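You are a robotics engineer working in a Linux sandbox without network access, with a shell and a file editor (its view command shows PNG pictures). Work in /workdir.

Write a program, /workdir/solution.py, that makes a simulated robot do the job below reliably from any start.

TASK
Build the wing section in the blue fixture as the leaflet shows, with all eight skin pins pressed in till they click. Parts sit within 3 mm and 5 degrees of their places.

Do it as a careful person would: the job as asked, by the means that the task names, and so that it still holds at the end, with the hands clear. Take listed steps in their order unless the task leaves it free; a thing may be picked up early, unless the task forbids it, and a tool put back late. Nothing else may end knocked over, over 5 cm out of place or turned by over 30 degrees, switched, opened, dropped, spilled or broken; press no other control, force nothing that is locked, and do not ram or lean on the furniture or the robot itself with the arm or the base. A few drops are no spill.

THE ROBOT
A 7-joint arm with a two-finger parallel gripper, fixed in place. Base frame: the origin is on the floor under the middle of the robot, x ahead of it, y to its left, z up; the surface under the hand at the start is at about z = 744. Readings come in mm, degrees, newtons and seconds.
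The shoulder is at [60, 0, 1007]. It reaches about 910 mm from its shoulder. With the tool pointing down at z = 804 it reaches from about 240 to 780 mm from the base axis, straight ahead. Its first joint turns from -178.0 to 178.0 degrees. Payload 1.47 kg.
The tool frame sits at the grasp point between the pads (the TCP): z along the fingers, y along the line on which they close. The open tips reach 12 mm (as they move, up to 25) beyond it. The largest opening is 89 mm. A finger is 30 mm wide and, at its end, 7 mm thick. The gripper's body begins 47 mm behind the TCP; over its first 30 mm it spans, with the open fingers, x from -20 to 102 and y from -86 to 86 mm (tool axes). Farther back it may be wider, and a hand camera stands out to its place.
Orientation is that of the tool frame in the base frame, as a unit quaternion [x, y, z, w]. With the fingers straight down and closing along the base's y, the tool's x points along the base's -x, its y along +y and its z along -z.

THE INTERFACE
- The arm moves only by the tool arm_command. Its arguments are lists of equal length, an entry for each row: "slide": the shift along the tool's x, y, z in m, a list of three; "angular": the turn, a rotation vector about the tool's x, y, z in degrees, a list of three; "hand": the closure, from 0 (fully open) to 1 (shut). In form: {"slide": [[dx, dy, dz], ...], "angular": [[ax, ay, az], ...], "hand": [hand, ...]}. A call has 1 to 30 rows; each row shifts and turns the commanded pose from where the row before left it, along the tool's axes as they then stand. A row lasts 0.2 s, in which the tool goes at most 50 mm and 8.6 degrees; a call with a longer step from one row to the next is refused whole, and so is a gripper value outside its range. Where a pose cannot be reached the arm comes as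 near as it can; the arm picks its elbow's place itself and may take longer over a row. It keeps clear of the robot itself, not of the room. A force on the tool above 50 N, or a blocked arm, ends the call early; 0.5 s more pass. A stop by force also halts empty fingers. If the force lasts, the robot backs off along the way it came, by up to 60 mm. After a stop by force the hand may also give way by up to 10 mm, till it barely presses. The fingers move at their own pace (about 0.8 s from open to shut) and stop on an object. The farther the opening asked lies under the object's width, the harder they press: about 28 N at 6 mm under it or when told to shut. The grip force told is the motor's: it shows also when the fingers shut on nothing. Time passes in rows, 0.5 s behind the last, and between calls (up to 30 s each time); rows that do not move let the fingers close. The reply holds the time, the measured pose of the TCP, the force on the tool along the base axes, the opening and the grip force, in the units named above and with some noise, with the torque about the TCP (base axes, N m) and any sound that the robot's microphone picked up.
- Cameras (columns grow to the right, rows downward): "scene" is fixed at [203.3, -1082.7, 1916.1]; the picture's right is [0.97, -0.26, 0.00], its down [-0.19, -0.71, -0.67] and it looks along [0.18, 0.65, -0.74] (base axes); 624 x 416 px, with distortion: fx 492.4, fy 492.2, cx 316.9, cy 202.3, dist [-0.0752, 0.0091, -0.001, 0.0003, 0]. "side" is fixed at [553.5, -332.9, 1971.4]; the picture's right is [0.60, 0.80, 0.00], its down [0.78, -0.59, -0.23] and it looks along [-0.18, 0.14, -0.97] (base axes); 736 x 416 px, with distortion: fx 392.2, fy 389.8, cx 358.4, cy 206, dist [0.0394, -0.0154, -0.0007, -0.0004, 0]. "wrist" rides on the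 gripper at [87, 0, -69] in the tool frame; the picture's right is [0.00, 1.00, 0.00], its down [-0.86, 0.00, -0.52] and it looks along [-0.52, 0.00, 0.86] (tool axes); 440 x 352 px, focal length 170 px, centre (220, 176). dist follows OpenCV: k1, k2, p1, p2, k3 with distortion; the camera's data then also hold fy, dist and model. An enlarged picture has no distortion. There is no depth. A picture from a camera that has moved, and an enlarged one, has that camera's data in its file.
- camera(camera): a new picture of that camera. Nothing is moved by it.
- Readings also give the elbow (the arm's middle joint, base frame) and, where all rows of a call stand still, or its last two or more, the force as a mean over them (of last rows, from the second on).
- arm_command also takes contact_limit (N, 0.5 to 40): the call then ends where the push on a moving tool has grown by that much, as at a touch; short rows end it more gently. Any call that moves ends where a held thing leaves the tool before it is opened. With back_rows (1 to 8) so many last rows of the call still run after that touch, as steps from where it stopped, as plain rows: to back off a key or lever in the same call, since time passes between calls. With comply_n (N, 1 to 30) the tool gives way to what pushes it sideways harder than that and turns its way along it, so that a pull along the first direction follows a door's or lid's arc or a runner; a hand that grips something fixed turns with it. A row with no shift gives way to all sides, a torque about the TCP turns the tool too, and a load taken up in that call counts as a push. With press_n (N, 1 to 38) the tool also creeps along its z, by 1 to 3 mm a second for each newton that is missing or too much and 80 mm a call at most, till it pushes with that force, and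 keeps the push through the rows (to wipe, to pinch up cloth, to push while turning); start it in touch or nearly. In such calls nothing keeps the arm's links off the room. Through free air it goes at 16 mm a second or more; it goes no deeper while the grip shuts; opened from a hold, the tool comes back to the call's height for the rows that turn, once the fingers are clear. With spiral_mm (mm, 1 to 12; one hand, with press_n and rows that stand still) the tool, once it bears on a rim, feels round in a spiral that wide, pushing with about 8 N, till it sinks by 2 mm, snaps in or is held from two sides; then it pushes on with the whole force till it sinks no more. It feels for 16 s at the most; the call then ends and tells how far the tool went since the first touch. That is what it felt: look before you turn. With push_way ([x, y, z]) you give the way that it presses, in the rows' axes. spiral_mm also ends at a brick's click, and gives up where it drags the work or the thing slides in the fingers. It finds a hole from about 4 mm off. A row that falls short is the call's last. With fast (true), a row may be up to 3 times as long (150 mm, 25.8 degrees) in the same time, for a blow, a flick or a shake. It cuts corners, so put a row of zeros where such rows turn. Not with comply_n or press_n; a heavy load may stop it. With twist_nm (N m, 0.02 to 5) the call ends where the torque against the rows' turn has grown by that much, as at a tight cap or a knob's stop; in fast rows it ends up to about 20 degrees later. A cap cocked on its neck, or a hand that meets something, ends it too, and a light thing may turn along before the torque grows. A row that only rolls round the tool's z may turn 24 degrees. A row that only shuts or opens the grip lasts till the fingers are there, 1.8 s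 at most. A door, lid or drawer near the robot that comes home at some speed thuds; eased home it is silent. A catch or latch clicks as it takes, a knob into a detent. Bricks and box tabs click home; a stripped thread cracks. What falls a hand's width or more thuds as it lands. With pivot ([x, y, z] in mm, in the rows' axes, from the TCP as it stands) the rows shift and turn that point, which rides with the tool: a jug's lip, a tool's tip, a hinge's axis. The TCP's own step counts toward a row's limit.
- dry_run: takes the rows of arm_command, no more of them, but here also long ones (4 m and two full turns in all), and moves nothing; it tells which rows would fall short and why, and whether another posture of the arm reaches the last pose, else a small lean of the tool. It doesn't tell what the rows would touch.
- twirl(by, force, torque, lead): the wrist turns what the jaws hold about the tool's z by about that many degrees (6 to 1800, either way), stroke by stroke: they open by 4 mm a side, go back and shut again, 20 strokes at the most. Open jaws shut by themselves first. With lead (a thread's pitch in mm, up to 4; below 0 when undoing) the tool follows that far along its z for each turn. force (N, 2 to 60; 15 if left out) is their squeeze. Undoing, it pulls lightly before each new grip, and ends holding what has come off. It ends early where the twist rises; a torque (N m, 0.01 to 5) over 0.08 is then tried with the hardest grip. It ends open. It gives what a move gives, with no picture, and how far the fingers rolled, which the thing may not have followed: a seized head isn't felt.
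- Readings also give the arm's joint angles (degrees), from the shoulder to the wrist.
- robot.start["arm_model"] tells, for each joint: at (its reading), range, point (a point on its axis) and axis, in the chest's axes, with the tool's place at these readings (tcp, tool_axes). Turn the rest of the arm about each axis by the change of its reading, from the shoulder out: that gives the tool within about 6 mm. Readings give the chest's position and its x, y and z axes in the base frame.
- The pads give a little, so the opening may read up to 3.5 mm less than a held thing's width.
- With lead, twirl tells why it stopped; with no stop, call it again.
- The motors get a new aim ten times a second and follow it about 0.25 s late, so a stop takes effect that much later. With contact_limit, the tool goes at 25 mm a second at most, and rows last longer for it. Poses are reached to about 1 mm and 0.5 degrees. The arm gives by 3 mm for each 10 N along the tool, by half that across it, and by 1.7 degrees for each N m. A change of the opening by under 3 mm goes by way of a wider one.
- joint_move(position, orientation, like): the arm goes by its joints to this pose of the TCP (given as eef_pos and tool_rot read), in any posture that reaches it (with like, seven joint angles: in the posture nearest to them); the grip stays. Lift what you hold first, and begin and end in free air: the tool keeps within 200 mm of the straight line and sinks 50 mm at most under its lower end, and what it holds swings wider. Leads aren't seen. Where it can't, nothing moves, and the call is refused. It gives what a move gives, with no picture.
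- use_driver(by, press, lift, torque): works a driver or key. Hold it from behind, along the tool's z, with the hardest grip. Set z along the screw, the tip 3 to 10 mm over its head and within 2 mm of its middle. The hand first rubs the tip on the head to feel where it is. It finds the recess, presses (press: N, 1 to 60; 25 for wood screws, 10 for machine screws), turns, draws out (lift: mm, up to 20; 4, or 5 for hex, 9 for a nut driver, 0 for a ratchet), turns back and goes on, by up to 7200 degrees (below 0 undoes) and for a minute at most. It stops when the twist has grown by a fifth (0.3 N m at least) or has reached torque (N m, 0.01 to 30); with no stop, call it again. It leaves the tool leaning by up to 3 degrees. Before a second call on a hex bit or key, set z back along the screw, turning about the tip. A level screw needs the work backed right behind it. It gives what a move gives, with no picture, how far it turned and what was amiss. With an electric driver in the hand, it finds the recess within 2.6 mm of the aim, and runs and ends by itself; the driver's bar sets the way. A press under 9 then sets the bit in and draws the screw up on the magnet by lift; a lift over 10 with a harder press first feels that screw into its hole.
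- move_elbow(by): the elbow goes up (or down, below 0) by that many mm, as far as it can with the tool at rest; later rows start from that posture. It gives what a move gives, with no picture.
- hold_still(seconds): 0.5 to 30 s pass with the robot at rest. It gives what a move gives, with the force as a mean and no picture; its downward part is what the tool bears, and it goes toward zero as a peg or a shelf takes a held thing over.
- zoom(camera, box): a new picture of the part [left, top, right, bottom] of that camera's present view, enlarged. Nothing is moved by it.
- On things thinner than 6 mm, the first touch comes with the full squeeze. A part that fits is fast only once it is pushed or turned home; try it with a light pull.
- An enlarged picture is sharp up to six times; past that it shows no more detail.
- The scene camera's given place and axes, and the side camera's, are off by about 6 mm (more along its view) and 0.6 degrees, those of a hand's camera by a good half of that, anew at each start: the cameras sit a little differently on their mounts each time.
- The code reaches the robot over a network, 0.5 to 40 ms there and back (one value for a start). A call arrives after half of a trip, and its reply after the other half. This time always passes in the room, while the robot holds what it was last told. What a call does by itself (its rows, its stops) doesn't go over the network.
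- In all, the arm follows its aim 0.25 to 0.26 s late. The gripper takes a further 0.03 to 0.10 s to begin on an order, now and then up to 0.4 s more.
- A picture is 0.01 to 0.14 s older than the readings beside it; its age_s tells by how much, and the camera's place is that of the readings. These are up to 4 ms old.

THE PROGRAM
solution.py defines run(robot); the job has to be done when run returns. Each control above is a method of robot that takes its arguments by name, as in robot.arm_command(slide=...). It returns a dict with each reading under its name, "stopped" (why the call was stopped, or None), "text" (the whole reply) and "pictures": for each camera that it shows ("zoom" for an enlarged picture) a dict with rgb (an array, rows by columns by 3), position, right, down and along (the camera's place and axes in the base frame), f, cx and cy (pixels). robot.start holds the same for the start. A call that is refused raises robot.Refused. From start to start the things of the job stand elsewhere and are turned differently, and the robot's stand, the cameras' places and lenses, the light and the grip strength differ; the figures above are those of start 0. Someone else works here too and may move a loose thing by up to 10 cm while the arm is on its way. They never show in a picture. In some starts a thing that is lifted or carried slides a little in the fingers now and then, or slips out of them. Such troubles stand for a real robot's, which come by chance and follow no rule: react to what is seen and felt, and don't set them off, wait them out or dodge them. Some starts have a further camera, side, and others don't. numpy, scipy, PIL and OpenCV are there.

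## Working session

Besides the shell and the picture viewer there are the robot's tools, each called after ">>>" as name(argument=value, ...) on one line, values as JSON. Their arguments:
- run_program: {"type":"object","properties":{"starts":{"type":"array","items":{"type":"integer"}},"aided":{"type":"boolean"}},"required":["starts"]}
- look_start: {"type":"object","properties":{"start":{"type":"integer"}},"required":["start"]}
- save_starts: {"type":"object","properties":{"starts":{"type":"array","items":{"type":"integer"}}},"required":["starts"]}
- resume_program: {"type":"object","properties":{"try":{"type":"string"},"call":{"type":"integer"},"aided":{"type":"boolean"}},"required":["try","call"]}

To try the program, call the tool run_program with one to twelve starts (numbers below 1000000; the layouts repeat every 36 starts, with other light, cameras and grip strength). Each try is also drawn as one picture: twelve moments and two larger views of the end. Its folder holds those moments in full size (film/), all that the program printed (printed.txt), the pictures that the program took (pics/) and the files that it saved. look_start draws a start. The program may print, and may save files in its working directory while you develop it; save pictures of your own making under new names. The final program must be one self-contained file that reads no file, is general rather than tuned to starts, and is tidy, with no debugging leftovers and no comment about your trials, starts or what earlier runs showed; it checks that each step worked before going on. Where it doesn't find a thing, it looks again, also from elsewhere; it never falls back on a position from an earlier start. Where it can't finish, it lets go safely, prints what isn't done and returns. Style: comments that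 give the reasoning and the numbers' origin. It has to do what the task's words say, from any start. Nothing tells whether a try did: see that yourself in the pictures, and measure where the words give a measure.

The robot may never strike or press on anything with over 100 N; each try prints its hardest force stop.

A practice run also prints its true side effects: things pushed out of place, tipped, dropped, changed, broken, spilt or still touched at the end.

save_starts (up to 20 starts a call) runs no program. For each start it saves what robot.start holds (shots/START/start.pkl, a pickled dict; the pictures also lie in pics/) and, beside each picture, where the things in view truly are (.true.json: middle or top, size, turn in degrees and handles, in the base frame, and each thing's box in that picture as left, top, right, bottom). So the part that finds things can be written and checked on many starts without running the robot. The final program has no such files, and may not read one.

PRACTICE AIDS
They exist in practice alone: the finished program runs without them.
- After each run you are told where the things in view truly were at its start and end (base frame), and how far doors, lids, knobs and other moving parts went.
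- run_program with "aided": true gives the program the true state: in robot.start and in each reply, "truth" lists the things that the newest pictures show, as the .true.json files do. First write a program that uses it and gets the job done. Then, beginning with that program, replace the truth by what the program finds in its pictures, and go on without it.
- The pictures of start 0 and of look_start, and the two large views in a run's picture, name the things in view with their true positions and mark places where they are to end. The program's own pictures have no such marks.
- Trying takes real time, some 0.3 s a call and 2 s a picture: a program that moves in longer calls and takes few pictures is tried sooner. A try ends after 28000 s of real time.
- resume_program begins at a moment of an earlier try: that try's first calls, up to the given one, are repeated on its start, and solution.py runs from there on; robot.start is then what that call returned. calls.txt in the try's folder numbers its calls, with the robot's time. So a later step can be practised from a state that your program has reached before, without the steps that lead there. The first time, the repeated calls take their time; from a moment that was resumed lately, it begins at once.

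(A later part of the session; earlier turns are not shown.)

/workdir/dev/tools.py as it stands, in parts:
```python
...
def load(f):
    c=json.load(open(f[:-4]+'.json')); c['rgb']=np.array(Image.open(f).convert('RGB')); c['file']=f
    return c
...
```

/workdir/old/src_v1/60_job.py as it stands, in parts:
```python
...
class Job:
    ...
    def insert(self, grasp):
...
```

View /workdir/pics/s1.png

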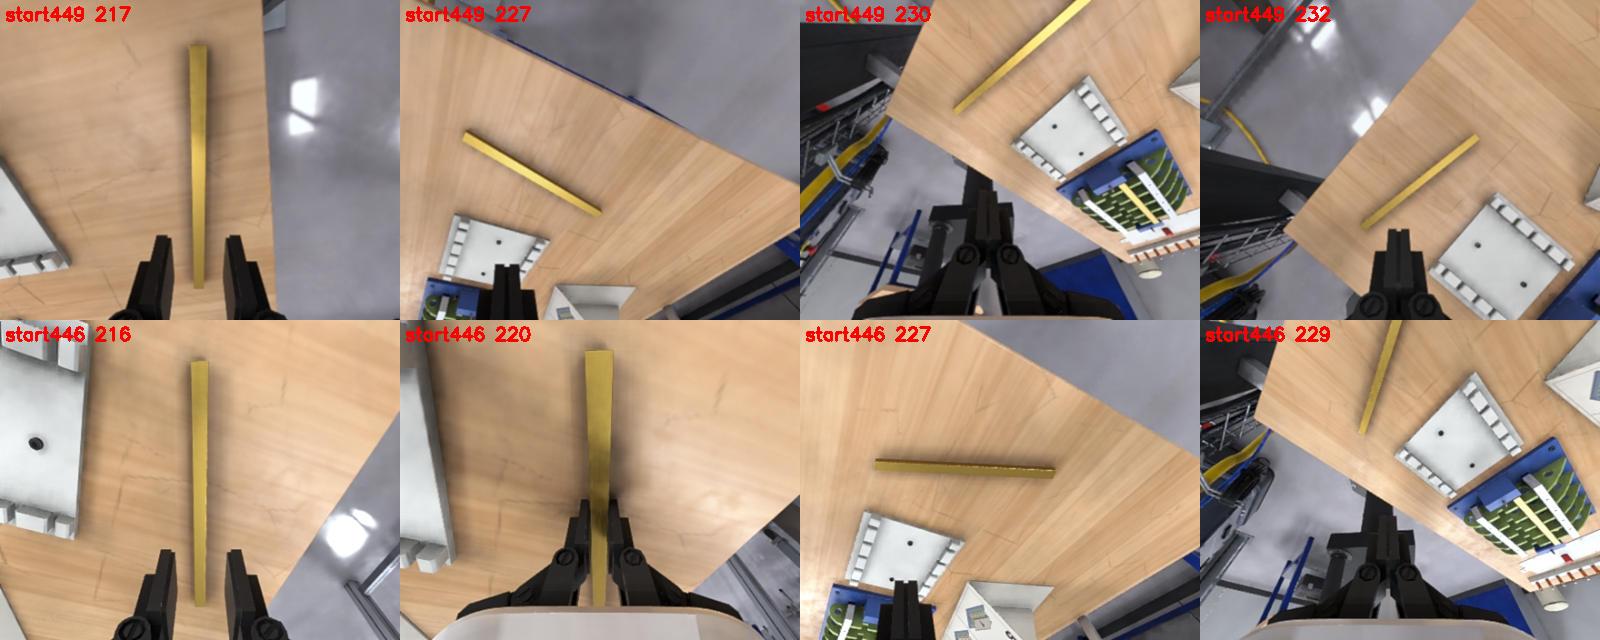

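>>> run_program(starts=[20,21,22,23,24,25,26,27,28,29,30,31])

```text
start 20: the program ran to its end; ended at 541 s after 408 calls; force stops 0; side effects: none; picture: runs/034_start20/film.png
truly, at the start (base frame, mm): wing rib middle [452.0, 388.0, 773.0], turned -90.0 degrees; wing rib middle [452.0, 354.0, 773.0], turned -90.0 degrees; wing rib middle [452.0, 320.0, 773.0], turned -90.0 degrees; wing rib middle [452.0, 286.0, 773.0], turned -90.0 degrees; wing rib middle [453.0, 252.0, 773.0], turned -90.0 degrees; wing spar middle [304.0, 15.0, 758.0], turned -84.0 degrees; stringer middle [588.0, 558.0, 746.0], turned 14.0 degrees; wing spar middle [456.0, -144.0, 758.0], turned 173.0 degrees; stringer middle [536.0, 436.0, 746.0], turned -7.0 degrees; skin panel middle [475.0, -284.0, 754.0], turned 175.0 degrees; skin pin middle [324.0, -402.0, 771.0], turned 0.0 degrees; skin pin middle [360.0, -402.0, 771.0], turned 0.0 degrees; skin pin middle [396.0, -402.0, 771.0], turned 0.0 degrees; skin pin middle [432.0, -402.0, 771.0], turned 0.0 degrees; skin pin middle [468.0, -402.0, 771.0], turned 0.0 degrees; skin pin middle [504.0, -402.0, 771.0], turned 0.0 degrees
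truly, at the end (base frame, mm): wing rib middle [463.0, 151.0, 777.0], turned -90.0 degrees; wing rib middle [463.0, 103.0, 777.0], turned -90.0 degrees; wing rib middle [463.0, 55.0, 777.0], turned -90.0 degrees; wing rib middle [463.0, 7.0, 777.0], turned -90.0 degrees; wing rib middle [462.0, -41.0, 777.0], turned -90.0 degrees; wing spar middle [390.0, 55.0, 784.0], turned 90.0 degrees; stringer middle [430.0, 55.0, 796.0], turned -90.0 degrees; wing spar middle [510.0, 55.0, 784.0], turned -90.0 degrees; stringer middle [470.0, 55.0, 796.0], turned 90.0 degrees; skin panel middle [450.0, 55.0, 817.0], turned -90.0 degrees; skin pin middle [390.0, -17.0, 817.0], turned 45.0 degrees; skin pin middle [510.0, -17.0, 817.0], turned 45.0 degrees; skin pin middle [510.0, 31.0, 817.0], turned 45.0 degrees; skin pin middle [390.0, 127.0, 817.0], turned 45.0 degrees; skin pin middle [510.0, 127.0, 817.0], turned 45.0 degrees; skin pin middle [510.0, 79.0, 817.0], turned 45.0 degrees
The wing section is built and all eight pins are home.

start 21: the program ran to its end; ended at 800 s after 602 calls; force stops 0; side effects: none; picture: runs/034_start21/film.png
truly, at the start (base frame, mm): wing rib middle [223.0, 559.0, 773.0], turned -45.0 degrees; wing rib middle [247.0, 535.0, 773.0], turned -45.0 degrees; wing rib middle [271.0, 511.0, 773.0], turned -45.0 degrees; wing rib middle [295.0, 487.0, 773.0], turned -45.0 degrees; wing rib middle [319.0, 463.0, 773.0], turned -45.0 degrees; wing spar middle [586.0, 202.0, 758.0], turned 45.0 degrees; stringer middle [160.0, 601.0, 746.0], turned 47.0 degrees; wing spar middle [600.0, 146.0, 758.0], turned 40.0 degrees; stringer middle [116.0, 653.0, 746.0], turned -138.0 degrees; skin panel middle [728.0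, 103.0, 754.0], turned 50.0 degrees; skin pin middle [690.0, -91.0, 771.0], turned 45.0 degrees; skin pin middle [716.0, -65.0, 771.0], turned 45.0 degrees; skin pin middle [741.0, -40.0, 771.0], turned 45.0 degrees; skin pin middle [767.0, -14.0, 771.0], turned 45.0 degrees; skin pin middle [792.0, 11.0, 771.0], turned 45.0 degrees; skin pin middle [817.0, 37.0, 771.0], turned 45.0 degrees
truly, at the end (base frame, mm): wing rib middle [397.0, 399.0, 777.0], turned -45.0 degrees; wing rib middle [431.0, 365.0, 777.0], turned -45.0 degrees; wing rib middle [465.0, 331.0, 777.0], turned -45.0 degrees; wing rib middle [499.0, 297.0, 777.0], turned -45.0 degrees; wing rib middle [533.0, 263.0, 777.0], turned -45.0 degrees; wing spar middle [414.0, 279.0, 784.0], turned -45.0 degrees; stringer middle [470.0, 336.0, 796.0], turned -45.0 degrees; wing spar middle [499.0, 364.0, 784.0], turned -45.0 degrees; stringer middle [442.0, 307.0, 796.0], turned 135.0 degrees; skin panel middle [456.0, 322.0, 817.0], turned -45.0 degrees; skin pin middle [482.0, 381.0, 817.0], turned 60.0 degrees; skin pin middle [363.0, 330.0, 817.0], turned 45.0 degrees; skin pin middle [448.0, 415.0, 817.0], turned 44.0 degrees; skin pin middle [397.0, 296.0, 817.0], turned 120.0 degrees; skin pin middle [516.0, 347.0, 817.0], turned 90.0 degrees; skin pin middle [431.0, 262.0, 817.0], turned 90.0 degrees
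Trying again: the fingers shut to 0.0 mm, not on the stringer
Trying again: the pin slipped out of the fingers
Trying again: the pin slipped out of the fingers
The wing section is built and all eight pins are home.

start 22: the program ran to its end; ended at 568 s after 426 calls; force stops 0; side effects: none; picture: runs/034_start22/film.png
truly, at the start (base frame, mm): wing rib middle [402.0, 338.0, 773.0], turned -90.0 degrees; wing rib middle [402.0, 304.0, 773.0], turned -90.0 degrees; wing rib middle [402.0, 270.0, 773.0], turned -90.0 degrees; wing rib middle [402.0, 236.0, 773.0], turned -90.0 degrees; wing rib middle [402.0, 202.0, 773.0], turned -90.0 degrees; wing spar middle [367.0, -200.0, 758.0], turned -4.0 degrees; stringer middle [461.0, 388.0, 746.0], turned 5.0 degrees; wing spar middle [596.0, -508.0, 758.0], turned 177.0 degrees; stringer middle [435.0, 476.0, 746.0], turned 24.0 degrees; skin panel middle [445.0, -323.0, 754.0], turned -173.0 degrees; skin pin middle [274.0, -452.0, 771.0], turned 0.0 degrees; skin pin middle [310.0, -452.0, 771.0], turned 0.0 degrees; skin pin middle [346.0, -452.0, 771.0], turned 0.0 degrees; skin pin middle [382.0, -452.0, 771.0], turned 0.0 degrees; skin pin middle [418.0, -452.0, 771.0], turned 0.0 degrees; skin pin middle [454.0, -452.0, 771.0], turned 0.0 degrees
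truly, at the end (base frame, mm): wing rib middle [412.0, 101.0, 777.0], turned -90.0 degrees; wing rib middle [412.0, 53.0, 777.0], turned -90.0 degrees; wing rib middle [412.0, 5.0, 777.0], turned -90.0 degrees; wing rib middle [412.0, -43.0, 777.0], turned -90.0 degrees; wing rib middle [412.0, -91.0, 777.0], turned -90.0 degrees; wing spar middle [460.0, 5.0, 784.0], turned 90.0 degrees; stringer middle [380.0, 6.0, 796.0], turned 90.0 degrees; wing spar middle [339.0, 5.0, 784.0], turned 90.0 degrees; stringer middle [420.0, 6.0, 796.0], turned 90.0 degrees; skin panel middle [400.0, 5.0, 817.0], turned -90.0 degrees; skin pin middle [339.0, -66.0, 816.0], turned 45.0 degrees; skin pin middle [460.0, -67.0, 817.0], turned 45.0 degrees; skin pin middle [339.0, -19.0, 817.0], turned 45.0 degrees; skin pin middle [460.0, -19.0, 817.0], turned 45.0 degrees; skin pin middle [339.0, 29.0, 817.0], turned 45.0 degrees; skin pin middle [460.0, 29.0, 817.0], turned 45.0 degrees
The wing section is built and all eight pins are home.

start 23: the program ran to its end; ended at 602 s after 455 calls; force stops 0; side effects: none; picture: runs/034_start23/film.png
truly, at the start (base frame, mm): wing rib middle [452.0, 288.0, 773.0], turned -90.0 degrees; wing rib middle [452.0, 254.0, 773.0], turned -90.0 degrees; wing rib middle [452.0, 220.0, 773.0], turned -90.0 degrees; wing rib middle [452.0, 186.0, 773.0], turned -90.0 degrees; wing rib middle [452.0, 152.0, 773.0], turned -90.0 degrees; wing spar middle [461.0, -211.0, 758.0], turned 1.0 degrees; stringer middle [601.0, 352.0, 746.0], turned -180.0 degrees; wing spar middle [486.0, -253.0, 758.0], turned 5.0 degrees; stringer middle [430.0, 431.0, 746.0], turned -169.0 degrees; skin panel middle [553.0,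 -389.0, 754.0], turned -174.0 degrees; skin pin middle [324.0, -502.0, 771.0], turned 0.0 degrees; skin pin middle [360.0, -502.0, 771.0], turned 0.0 degrees; skin pin middle [396.0, -502.0, 771.0], turned 0.0 degrees; skin pin middle [432.0, -502.0, 771.0], turned 0.0 degrees; skin pin middle [468.0, -502.0, 771.0], turned 0.0 degrees; skin pin middle [504.0, -502.0, 771.0], turned 0.0 degrees
truly, at the end (base frame, mm): wing rib middle [462.0, 51.0, 777.0], turned -90.0 degrees; wing rib middle [462.0, 3.0, 777.0], turned -90.0 degrees; wing rib middle [462.0, -45.0, 777.0], turned -90.0 degrees; wing rib middle [462.0, -93.0, 777.0], turned -90.0 degrees; wing rib middle [463.0, -141.0, 777.0], turned -90.0 degrees; wing spar middle [390.0, -45.0, 784.0], turned -90.0 degrees; stringer middle [470.0, -44.0, 796.0], turned 90.0 degrees; wing spar middle [510.0, -45.0, 784.0], turned -90.0 degrees; stringer middle [430.0, -45.0, 796.0], turned 90.0 degrees; skin panel middle [450.0, -45.0, 817.0], turned 90.0 degrees; skin pin middle [510.0, -117.0, 817.0], turned 45.0 degrees; skin pin middle [390.0, -69.0, 817.0], turned 45.0 degrees; skin pin middle [510.0, -69.0, 817.0], turned 45.0 degrees; skin pin middle [390.0, -21.0, 817.0], turned 45.0 degrees; skin pin middle [510.0, -21.0, 817.0], turned 45.0 degrees; skin pin middle [390.0, 27.0, 817.0], turned 45.0 degrees
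Trying again: stopped on the way: stopped in row 8: the held thing left the tool; the commanded pose is now the measured one
The wing section is built and all eight pins are home.

start 24: the program ran to its end; ended at 661 s after 505 calls; force stops 0; side effects: none; picture: runs/034_start24/film.png
truly, at the start (base frame, mm): wing rib middle [452.0, 288.0, 773.0], turned -90.0 degrees; wing rib middle [452.0, 254.0, 773.0], turned -90.0 degrees; wing rib middle [452.0, 220.0, 773.0], turned -90.0 degrees; wing rib middle [452.0, 186.0, 773.0], turned -90.0 degrees; wing rib middle [452.0, 152.0, 773.0], turned -90.0 degrees; wing spar middle [468.0, -243.0, 758.0], turned -2.0 degrees; stringer middle [551.0, 338.0, 746.0], turned 9.0 degrees; wing spar middle [450.0, -279.0, 758.0], turned 0.0 degrees; stringer middle [446.0, 413.0, 746.0], turned 6.0 degrees; skin panel middle [452.0, -392.0, 754.0], turned 3.0 degrees; skin pin middle [324.0, -502.0, 771.0], turned 0.0 degrees; skin pin middle [360.0, -502.0, 771.0], turned 0.0 degrees; skin pin middle [396.0, -502.0, 771.0], turned 0.0 degrees; skin pin middle [432.0, -502.0, 771.0], turned 0.0 degrees; skin pin middle [468.0, -502.0, 771.0], turned 0.0 degrees; skin pin middle [504.0, -502.0, 771.0], turned 0.0 degrees
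truly, at the end (base frame, mm): wing rib middle [463.0, 51.0, 777.0], turned -90.0 degrees; wing rib middle [463.0, 3.0, 777.0], turned -90.0 degrees; wing rib middle [463.0, -45.0, 777.0], turned -90.0 degrees; wing rib middle [463.0, -93.0, 777.0], turned -90.0 degrees; wing rib middle [463.0, -141.0, 777.0], turned -90.0 degrees; wing spar middle [390.0, -45.0, 784.0], turned -90.0 degrees; stringer middle [471.0, -46.0, 796.0], turned -90.0 degrees; wing spar middle [510.0, -45.0, 784.0], turned 90.0 degrees; stringer middle [430.0, -45.0, 796.0], turned -90.0 degrees; skin panel middle [450.0, -45.0, 817.0], turned -90.0 degrees; skin pin middle [511.0, -117.0, 817.0], turned 45.0 degrees; skin pin middle [391.0, -69.0, 817.0], turned 45.0 degrees; skin pin middle [510.0, -69.0, 817.0], turned 45.0 degrees; skin pin middle [390.0, -21.0, 817.0], turned 45.0 degrees; skin pin middle [510.0, -21.0, 817.0], turned 45.0 degrees; skin pin middle [390.0, 27.0, 817.0], turned 45.0 degrees
Trying again: stopped on the way: the held thing left the tool; the commanded pose is now the measured one
The wing section is built and all eight pins are home.

start 25: the program ran to its end; ended at 523 s after 405 calls; force stops 0; side effects: none; picture: runs/034_start25/film.png
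truly, at the start (base frame, mm): wing rib middle [187.0, 594.0, 773.0], turned -45.0 degrees; wing rib middle [211.0, 570.0, 773.0], turned -45.0 degrees; wing rib middle [235.0, 546.0, 773.0], turned -45.0 degrees; wing rib middle [259.0, 522.0, 773.0], turned -45.0 degrees; wing rib middle [283.0, 498.0, 773.0], turned -45.0 degrees; wing spar middle [540.0, 218.0, 758.0], turned 42.0 degrees; stringer middle [376.0, 619.0, 746.0], turned 133.0 degrees; wing spar middle [528.0, 152.0, 758.0], turned -134.0 degrees; stringer middle [120.0, 673.0, 746.0], turned 59.0 degrees; skin panel middle [731.0, 190.0, 754.0], turned 38.0 degrees; skin pin middle [655.0, -55.0, 771.0], turned 45.0 degrees; skin pin middle [680.0, -30.0, 771.0], turned 45.0 degrees; skin pin middle [706.0, -4.0, 771.0], turned 45.0 degrees; skin pin middle [731.0, 21.0, 771.0], turned 45.0 degrees; skin pin middle [757.0, 47.0, 771.0], turned 45.0 degrees; skin pin middle [782.0, 72.0, 771.0], turned 45.0 degrees
truly, at the end (base frame, mm): wing rib middle [362.0, 434.0, 777.0], turned -45.0 degrees; wing rib middle [396.0, 400.0, 777.0], turned -45.0 degrees; wing rib middle [430.0, 366.0, 777.0], turned -45.0 degrees; wing rib middle [464.0, 332.0, 777.0], turned -45.0 degrees; wing rib middle [498.0, 299.0, 777.0], turned -45.0 degrees; wing spar middle [378.0, 315.0, 784.0], turned -45.0 degrees; stringer middle [406.0, 343.0, 796.0], turned 135.0 degrees; wing spar middle [463.0, 400.0, 784.0], turned 135.0 degrees; stringer middle [435.0, 372.0, 796.0], turned -45.0 degrees; skin panel middle [420.0, 357.0, 817.0], turned -45.0 degrees; skin pin middle [361.0, 332.0, 817.0], turned 90.0 degrees; skin pin middle [446.0, 417.0, 817.0], turned 45.0 degrees; skin pin middle [327.0, 366.0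, 817.0], turned 44.0 degrees; skin pin middle [412.0, 451.0, 817.0], turned 45.0 degrees; skin pin middle [395.0, 298.0, 817.0], turned 90.0 degrees; skin pin middle [480.0, 383.0, 817.0], turned 44.0 degrees
The wing section is built and all eight pins are home.

start 26: the program ran to its end; ended at 582 s after 439 calls; force stops 0; side effects: none; picture: runs/034_start26/film.png
truly, at the start (base frame, mm): wing rib middle [452.0, 338.0, 773.0], turned -90.0 degrees; wing rib middle [452.0, 304.0, 773.0], turned -90.0 degrees; wing rib middle [452.0, 270.0, 773.0], turned -90.0 degrees; wing rib middle [452.0, 236.0, 773.0], turned -90.0 degrees; wing rib middle [452.0, 202.0, 773.0], turned -90.0 degrees; wing spar middle [402.0, -171.0, 758.0], turned 8.0 degrees; stringer middle [437.0, 389.0, 746.0], turned 173.0 degrees; wing spar middle [437.0, -219.0, 758.0], turned 0.0 degrees; stringer middle [518.0, 449.0, 746.0], turned -7.0 degrees; skin panel middle [493.0, -336.0, 754.0], turned -4.0 degrees; skin pin middle [324.0, -452.0, 771.0], turned 0.0 degrees; skin pin middle [360.0, -452.0, 771.0], turned 0.0 degrees; skin pin middle [396.0, -452.0, 771.0], turned 0.0 degrees; skin pin middle [432.0, -452.0, 771.0], turned 0.0 degrees; skin pin middle [468.0, -452.0, 771.0], turned 0.0 degrees; skin pin middle [504.0, -452.0, 771.0], turned 0.0 degrees
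truly, at the end (base frame, mm): wing rib middle [463.0, 101.0, 777.0], turned -90.0 degrees; wing rib middle [463.0, 53.0, 777.0], turned -90.0 degrees; wing rib middle [463.0, 5.0, 777.0], turned -90.0 degrees; wing rib middle [463.0, -43.0, 777.0], turned -90.0 degrees; wing rib middle [463.0, -91.0, 777.0], turned -90.0 degrees; wing spar middle [390.0, 5.0, 784.0], turned -90.0 degrees; stringer middle [431.0, 5.0, 796.0], turned -90.0 degrees; wing spar middle [510.0, 5.0, 784.0], turned 90.0 degrees; stringer middle [470.0, 5.0, 796.0], turned 90.0 degrees; skin panel middle [450.0, 5.0, 817.0], turned 90.0 degrees; skin pin middle [390.0, -67.0, 816.0], turned 45.0 degrees; skin pin middle [510.0, -67.0, 817.0], turned 45.0 degrees; skin pin middle [390.0, -19.0, 817.0], turned 45.0 degrees; skin pin middle [510.0, -19.0, 817.0], turned 45.0 degrees; skin pin middle [510.0, 29.0, 817.0], turned 45.0 degrees; skin pin middle [510.0, 77.0, 817.0], turned 45.0 degrees
Trying again: the fingers shut to 0.0 mm, not on the skin
The wing section is built and all eight pins are home.

start 27: the program ran to its end; ended at 547 s after 408 calls; force stops 0; side effects: none; picture: runs/034_start27/film.png
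truly, at the start (base frame, mm): wing rib middle [223.0, 559.0, 773.0], turned -45.0 degrees; wing rib middle [247.0, 535.0, 773.0], turned -45.0 degrees; wing rib middle [271.0, 511.0, 773.0], turned -45.0 degrees; wing rib middle [295.0, 487.0, 773.0], turned -45.0 degrees; wing rib middle [315.0, 459.0, 773.0], turned -45.0 degrees; wing spar middle [573.0, 181.0, 758.0], turned 44.0 degrees; stringer middle [149.0, 621.0, 746.0], turned 63.0 degrees; wing spar middle [598.0, 135.0, 758.0], turned 49.0 degrees; stringer middle [45.0, 652.0, 746.0], turned 52.0 degrees; skin panel middle [706.0, 82.0, 754.0], turned 40.0 degrees; skin pin middle [690.0, -91.0, 771.0], turned 45.0 degrees; skin pin middle [716.0, -65.0, 771.0], turned 45.0 degrees; skin pin middle [741.0, -40.0, 771.0], turned 45.0 degrees; skin pin middle [767.0, -14.0, 771.0], turned 45.0 degrees; skin pin middle [792.0, 11.0, 771.0], turned 45.0 degrees; skin pin middle [817.0, 37.0, 771.0], turned 45.0 degrees
truly, at the end (base frame, mm): wing rib middle [431.0, 364.0, 777.0], turned -45.0 degrees; wing rib middle [465.0, 330.0, 777.0], turned -45.0 degrees; wing rib middle [499.0, 296.0, 777.0], turned -45.0 degrees; wing rib middle [533.0, 263.0, 777.0], turned -45.0 degrees; wing rib middle [397.0, 398.0, 777.0], turned -45.0 degrees; wing spar middle [414.0, 279.0, 784.0], turned 135.0 degrees; stringer middle [470.0, 336.0, 796.0], turned -45.0 degrees; wing spar middle [499.0, 364.0, 784.0], turned -45.0 degrees; stringer middle [442.0, 307.0, 796.0], turned -45.0 degrees; skin panel middle [456.0, 321.0, 817.0], turned -45.0 degrees; skin pin middle [482.0, 381.0, 817.0], turned 90.0 degrees; skin pin middle [363.0, 330.0, 817.0], turned 43.0 degrees; skin pin middle [448.0, 415.0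, 817.0], turned 45.0 degrees; skin pin middle [516.0, 347.0, 817.0], turned 90.0 degrees; skin pin middle [397.0, 296.0, 817.0], turned 45.0 degrees; skin pin middle [431.0, 262.0, 817.0], turned 90.0 degrees
The wing section is built and all eight pins are home.

start 28: the program ran to its end; ended at 571 s after 443 calls; force stops 0; side effects: none; picture: runs/034_start28/film.png
truly, at the start (base frame, mm): wing rib middle [452.0, 388.0, 773.0], turned -90.0 degrees; wing rib middle [452.0, 354.0, 773.0], turned -90.0 degrees; wing rib middle [452.0, 320.0, 773.0], turned -90.0 degrees; wing rib middle [452.0, 286.0, 773.0], turned -90.0 degrees; wing rib middle [452.0, 252.0, 773.0], turned -90.0 degrees; wing spar middle [473.0, -123.0, 758.0], turned 9.0 degrees; stringer middle [539.0, 454.0, 746.0], turned -17.0 degrees; wing spar middle [681.0, -328.0, 758.0], turned -67.0 degrees; stringer middle [511.0, 547.0, 746.0], turned 8.0 degrees; skin panel middle [426.0, -259.0, 754.0], turned 8.0 degrees; skin pin middle [324.0, -402.0, 771.0], turned 0.0 degrees; skin pin middle [360.0, -402.0, 771.0], turned 0.0 degrees; skin pin middle [396.0, -402.0, 771.0], turned 0.0 degrees; skin pin middle [432.0, -402.0, 771.0], turned 0.0 degrees; skin pin middle [468.0, -402.0, 771.0], turned 0.0 degrees; skin pin middle [504.0, -402.0, 771.0], turned 0.0 degrees
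truly, at the end (base frame, mm): wing rib middle [462.0, 151.0, 777.0], turned -90.0 degrees; wing rib middle [462.0, 103.0, 777.0], turned -90.0 degrees; wing rib middle [462.0, 55.0, 777.0], turned -90.0 degrees; wing rib middle [463.0, 7.0, 777.0], turned -90.0 degrees; wing rib middle [463.0, -41.0, 777.0], turned -90.0 degrees; wing spar middle [390.0, 55.0, 784.0], turned 90.0 degrees; stringer middle [470.0, 55.0, 796.0], turned 90.0 degrees; wing spar middle [510.0, 56.0, 784.0], turned -90.0 degrees; stringer middle [430.0, 55.0, 796.0], turned 90.0 degrees; skin panel middle [450.0, 55.0, 817.0], turned 90.0 degrees; skin pin middle [390.0, -17.0, 817.0], turned 45.0 degrees; skin pin middle [510.0, -17.0, 817.0], turned 45.0 degrees; skin pin middle [510.0, 32.0, 817.0], turned 45.0 degrees; skin pin middle [390.0, 127.0, 817.0], turned 45.0 degrees; skin pin middle [510.0, 128.0, 817.0], turned 45.0 degrees; skin pin middle [510.0, 80.0, 817.0], turned 45.0 degrees
Trying again: the fingers shut to 0.1 mm, not on the stringer
The wing section is built and all eight pins are home.

start 29: the program ran to its end; ended at 609 s after 453 calls; force stops 0; side effects: none; picture: runs/034_start29/film.png
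truly, at the start (base frame, mm): wing rib middle [152.0, 559.0, 773.0], turned -45.0 degrees; wing rib middle [176.0, 535.0, 773.0], turned -45.0 degrees; wing rib middle [200.0, 511.0, 773.0], turned -45.0 degrees; wing rib middle [224.0, 487.0, 773.0], turned -45.0 degrees; wing rib middle [248.0, 463.0, 773.0], turned -45.0 degrees; wing spar middle [270.0, 240.0, 758.0], turned -56.0 degrees; stringer middle [90.0, 568.0, 746.0], turned 51.0 degrees; wing spar middle [517.0, 177.0, 758.0], turned 51.0 degrees; stringer middle [107.0, 700.0, 746.0], turned 53.0 degrees; skin panel middle [689.0, 132.0, 754.0], turned 44.0 degrees; skin pin middle [619.0, -91.0, 771.0], turned 45.0 degrees; skin pin middle [645.0, -65.0, 771.0], turned 45.0 degrees; skin pin middle [670.0, -40.0, 771.0], turned 45.0 degrees; skin pin middle [696.0, -14.0, 771.0], turned 45.0 degrees; skin pin middle [721.0, 11.0, 771.0], turned 45.0 degrees; skin pin middle [747.0, 37.0, 771.0], turned 45.0 degrees
truly, at the end (base frame, mm): wing rib middle [326.0, 398.0, 777.0], turned -45.0 degrees; wing rib middle [360.0, 364.0, 777.0], turned -45.0 degrees; wing rib middle [394.0, 330.0, 777.0], turned -45.0 degrees; wing rib middle [428.0, 296.0, 777.0], turned -45.0 degrees; wing rib middle [462.0, 262.0, 777.0], turned -45.0 degrees; wing spar middle [428.0, 363.0, 784.0], turned -45.0 degrees; stringer middle [399.0, 336.0, 796.0], turned -45.0 degrees; wing spar middle [342.0, 279.0, 784.0], turned 135.0 degrees; stringer middle [371.0, 308.0, 796.0], turned 135.0 degrees; skin panel middle [385.0, 321.0, 817.0], turned -45.0 degrees; skin pin middle [359.0, 262.0, 817.0], turned 90.0 degrees; skin pin middle [445.0, 347.0, 817.0], turned 45.0 degrees; skin pin middle [325.0, 296.0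, 817.0], turned 32.0 degrees; skin pin middle [411.0, 381.0, 817.0], turned 47.0 degrees; skin pin middle [291.0, 330.0, 817.0], turned 55.0 degrees; skin pin middle [377.0, 414.0, 817.0], turned 45.0 degrees
The wing section is built and all eight pins are home.

start 30: the program ran to its end; ended at 978 s after 704 calls; force stops 0; side effects: none; picture: runs/034_start30/film.png
truly, at the start (base frame, mm): wing rib middle [187.0, 594.0, 773.0], turned -45.0 degrees; wing rib middle [211.0, 570.0, 773.0], turned -45.0 degrees; wing rib middle [235.0, 546.0, 773.0], turned -45.0 degrees; wing rib middle [259.0, 522.0, 773.0], turned -45.0 degrees; wing rib middle [283.0, 498.0, 773.0], turned -45.0 degrees; wing spar middle [558.0, 251.0, 758.0], turned 38.0 degrees; stringer middle [190.0, 676.0, 746.0], turned 38.0 degrees; wing spar middle [632.0, 223.0, 758.0], turned 55.0 degrees; stringer middle [60.0, 699.0, 746.0], turned 65.0 degrees; skin panel middle [713.0, 136.0, 754.0], turned 46.0 degrees; skin pin middle [655.0, -55.0, 771.0], turned 45.0 degrees; skin pin middle [680.0, -30.0, 771.0], turned 45.0 degrees; skin pin middle [706.0, -4.0, 771.0], turned 45.0 degrees; skin pin middle [731.0, 21.0, 771.0], turned 45.0 degrees; skin pin middle [757.0, 47.0, 771.0], turned 45.0 degrees; skin pin middle [782.0, 72.0, 771.0], turned 45.0 degrees
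truly, at the end (base frame, mm): wing rib middle [362.0, 434.0, 777.0], turned -45.0 degrees; wing rib middle [396.0, 400.0, 777.0], turned -45.0 degrees; wing rib middle [430.0, 366.0, 777.0], turned -45.0 degrees; wing rib middle [463.0, 332.0, 777.0], turned -45.0 degrees; wing rib middle [497.0, 298.0, 777.0], turned -45.0 degrees; wing spar middle [378.0, 315.0, 784.0], turned -45.0 degrees; stringer middle [435.0, 372.0, 796.0], turned 135.0 degrees; wing spar middle [463.0, 399.0, 784.0], turned -45.0 degrees; stringer middle [407.0, 342.0, 796.0], turned 135.0 degrees; skin panel middle [420.0, 357.0, 817.0], turned -45.0 degrees; skin pin middle [361.0, 332.0, 817.0], turned 90.0 degrees; skin pin middle [446.0, 416.0, 817.0], turned 30.0 degrees; skin pin middle [327.0, 366.0, 817.0], turned 47.0 degrees; skin pin middle [412.0, 450.0, 817.0], turned 47.0 degrees; skin pin middle [395.0, 298.0, 817.0], turned 90.0 degrees; skin pin middle [480.0, 382.0, 817.0], turned 45.0 degrees
Trying again: the rib slipped out of the fingers
Trying again: the fingers shut to 0.0 mm, not on the rib
Trying again: the rib slipped out of the fingers
Trying again: the pin slipped out of the fingers
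Trying again: the pin slipped out of the fingers
The wing section is built and all eight pins are home.

start 31: the program ran to its end; ended at 551 s after 419 calls; force stops 0; side effects: none; picture: runs/034_start31/film.png
truly, at the start (base frame, mm): wing rib middle [402.0, 388.0, 773.0], turned -90.0 degrees; wing rib middle [402.0, 354.0, 773.0], turned -90.0 degrees; wing rib middle [402.0, 320.0, 773.0], turned -90.0 degrees; wing rib middle [402.0, 286.0, 773.0], turned -90.0 degrees; wing rib middle [402.0, 252.0, 773.0], turned -90.0 degrees; wing spar middle [388.0, -142.0, 758.0], turned 177.0 degrees; stringer middle [427.0, 429.0, 746.0], turned -5.0 degrees; wing spar middle [252.0, 16.0, 758.0], turned -94.0 degrees; stringer middle [411.0, 535.0, 746.0], turned 6.0 degrees; skin panel middle [420.0, -286.0, 754.0], turned 1.0 degrees; skin pin middle [274.0, -402.0, 771.0], turned 0.0 degrees; skin pin middle [310.0, -402.0, 771.0], turned 0.0 degrees; skin pin middle [346.0, -402.0, 771.0], turned 0.0 degrees; skin pin middle [382.0, -402.0, 771.0], turned 0.0 degrees; skin pin middle [418.0, -402.0, 771.0], turned 0.0 degrees; skin pin middle [454.0, -402.0, 771.0], turned 0.0 degrees
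truly, at the end (base frame, mm): wing rib middle [412.0, 151.0, 777.0], turned -90.0 degrees; wing rib middle [412.0, 103.0, 777.0], turned -90.0 degrees; wing rib middle [412.0, 55.0, 777.0], turned -90.0 degrees; wing rib middle [412.0, 7.0, 777.0], turned -90.0 degrees; wing rib middle [412.0, -41.0, 777.0], turned -90.0 degrees; wing spar middle [460.0, 55.0, 784.0], turned -90.0 degrees; stringer middle [380.0, 55.0, 796.0], turned -90.0 degrees; wing spar middle [340.0, 55.0, 784.0], turned 90.0 degrees; stringer middle [420.0, 54.0, 796.0], turned 90.0 degrees; skin panel middle [400.0, 55.0, 817.0], turned 90.0 degrees; skin pin middle [340.0, -17.0, 816.0], turned 45.0 degrees; skin pin middle [460.0, -17.0, 817.0], turned 45.0 degrees; skin pin middle [340.0, 31.0, 817.0], turned 45.0 degrees; skin pin middle [460.0, 31.0, 817.0], turned 45.0 degrees; skin pin middle [460.0, 79.0, 817.0], turned 45.0 degrees; skin pin middle [460.0, 127.0, 817.0], turned 45.0 degrees
The wing section is built and all eight pins are home.
```

```bash
cd /workdir && cat > dev/w5.py <<'E'
import sys,glob,cv2,numpy as np
ims=[]
for d in sorted(glob.glob(f'runs/{sys.argv[1]}_*')):
    f=sorted(glob.glob(d+'/pics/*.png'))[-1]
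    im=cv2.imread(d+'/film.png')[600:1000,710:1210]; im=cv2.resize(im,(480,384)); cv2.putText(im,d[9:],(5,375),0,.7,(0,255,255),2); ims.append(im)
while len(ims)%4: ims.append(ims[0]*0)
cv2.imwrite('pics/s1.png',np.vstack([np.hstack(ims[i:i+4]) for i in range(0,len(ims),4)]))
E
python3 dev/w5.py 034; ls runs/034_start20/film
```

```text
00_0s.png
01_26s.png
02_55s.png
03_79s.png
04_105s.png
05_133s.png
06_179s.png
07_225s.png
08_279s.png
09_345s.png
10_452s.png
11_541s.png
```

View /workdir/pics/s1.png

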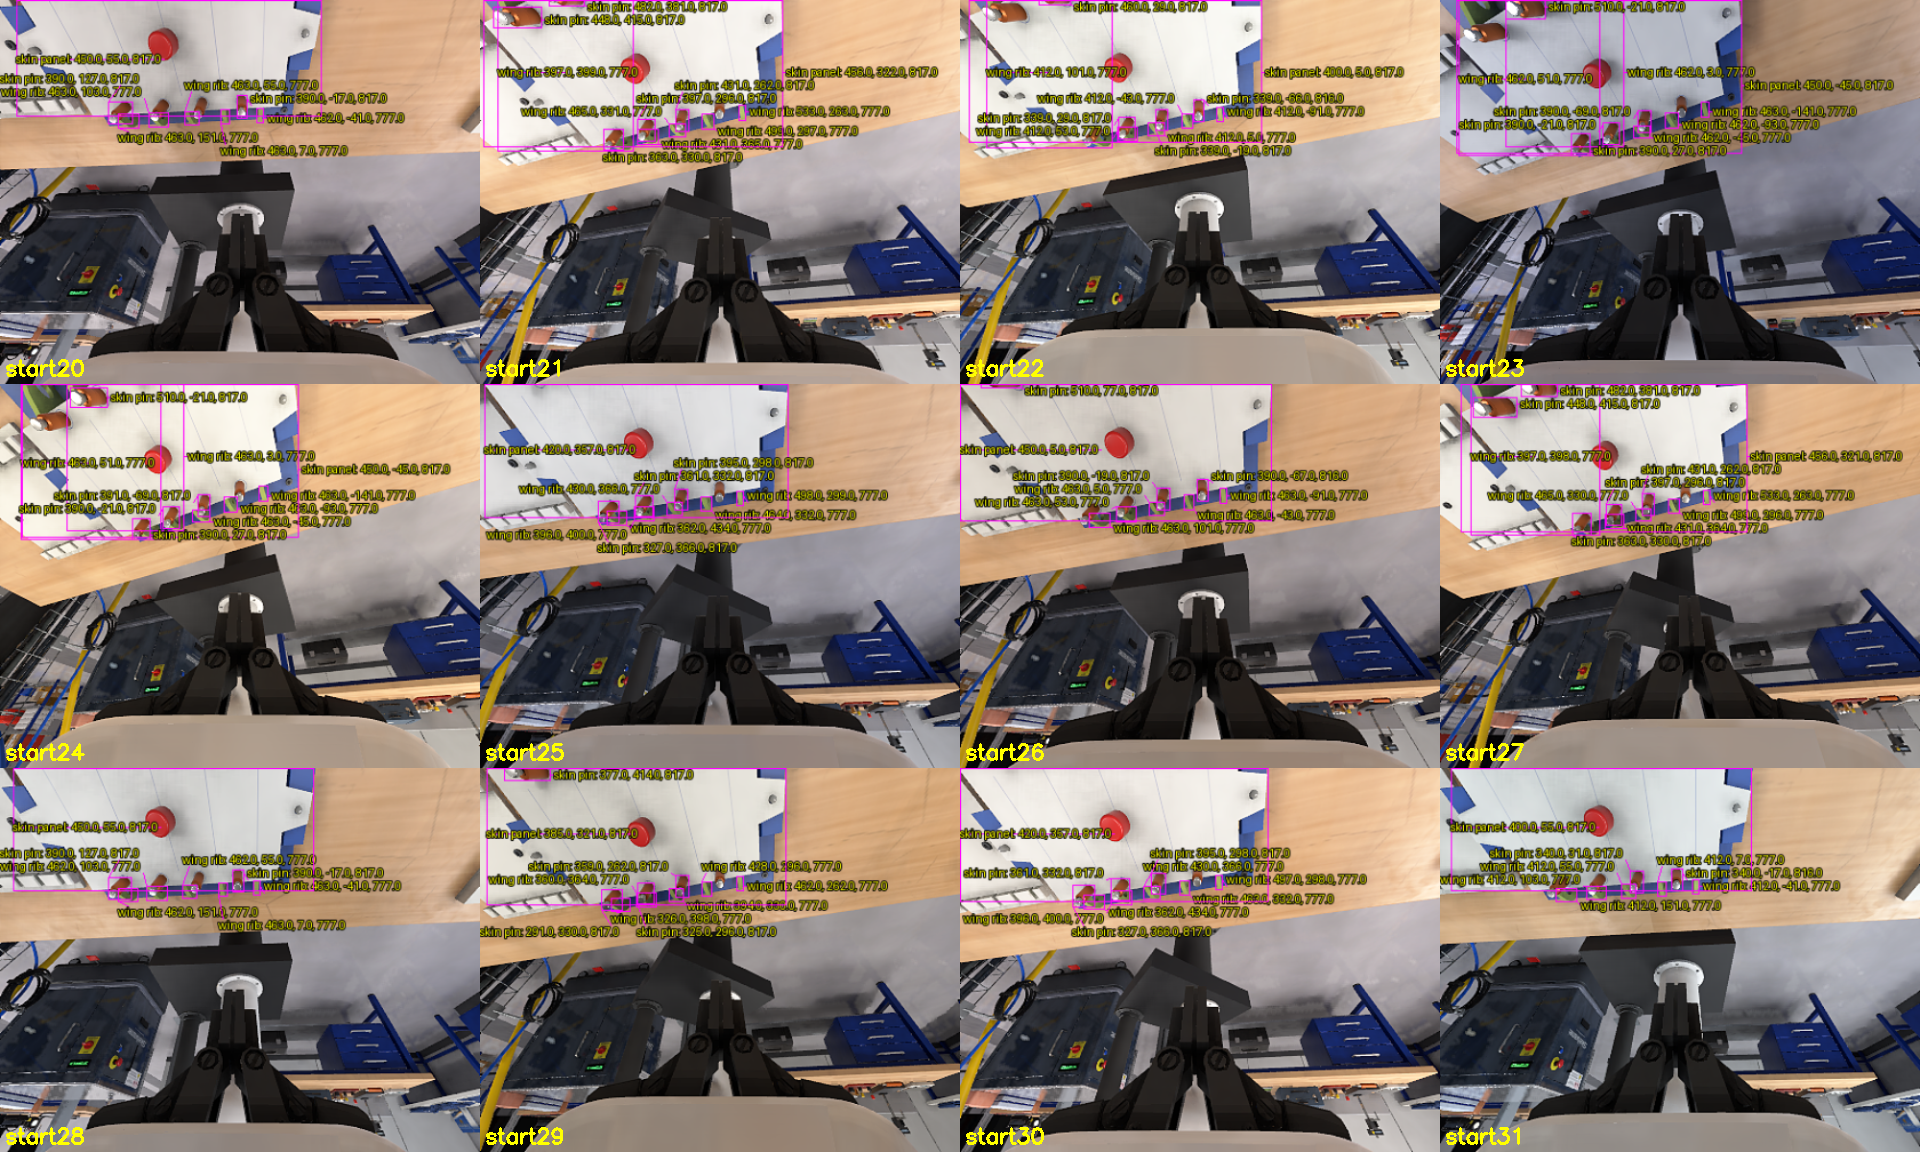

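```bash
cd /workdir && export OMP_NUM_THREADS=1 OPENBLAS_NUM_THREADS=1 && cat > dev/w6.py <<'E'
# the last close-up of each of the eight holes, with the model of a pin that is home drawn over it
import sys,glob,json,cv2,numpy as np
sys.path.insert(0,'.')
from solution import *
rows=[]
for d in sorted(glob.glob(f'runs/{sys.argv[1]}_*')):
    shots=[]
    for f in sorted(glob.glob(d+'/pics/*_zoom.json')):
        j=json.load(open(f))
        if j['f']>400 and 0.6<-j['along'][2]<0.78:
            p=np.array(j['position']); a=np.array(j['along']); 
            c=np.array([j['right'],j['down'],j['along']]).T@np.array([(220-j['cx'])/j['f'],(176-j['cy'])/j['f'],1]) if 0 else None
            im=cv2.imread(f[:-4]+'png'); h,w=im.shape[:2]
            c=np.array([j['right'],j['down'],j['along']]).T@np.array([(w/2-j['cx'])/j['f'],(h/2-j['cy'])/j['f'],1])
            q=p+c*(819-p[2])/c[2]
            if 140<np.linalg.norm(q-p)<260: shots.append((q,im,f))
    last=[]
    for q,im,f in shots[::-1]:
        if all(np.linalg.norm(q-o[0])>20 for o in last) and len(last)<8: last.append((q,im,f))
    ims=[]
    for q,im,f in last[::-1]:
        h,w=im.shape[:2]; im=cv2.resize(im[h//2-h//3:h//2+h//3,w//2-w//5:w//2+w//5],(120,160)); ims.append(im)
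    ims+=[np.zeros((160,120,3),np.uint8)]*(8-len(ims)); row=np.hstack(ims); cv2.putText(row,d[14:],(2,16),0,.6,(0,0,255),2); rows.append(row)
if len(rows)%2: rows.append(rows[0]*0)
cv2.imwrite('pics/s1.png',np.vstack([np.hstack([rows[i],np.zeros((160,12,3),np.uint8),rows[i+1]]) for i in range(0,len(rows),2)]))
E
python3 dev/w6.py 034
```

```text
(no output)
```

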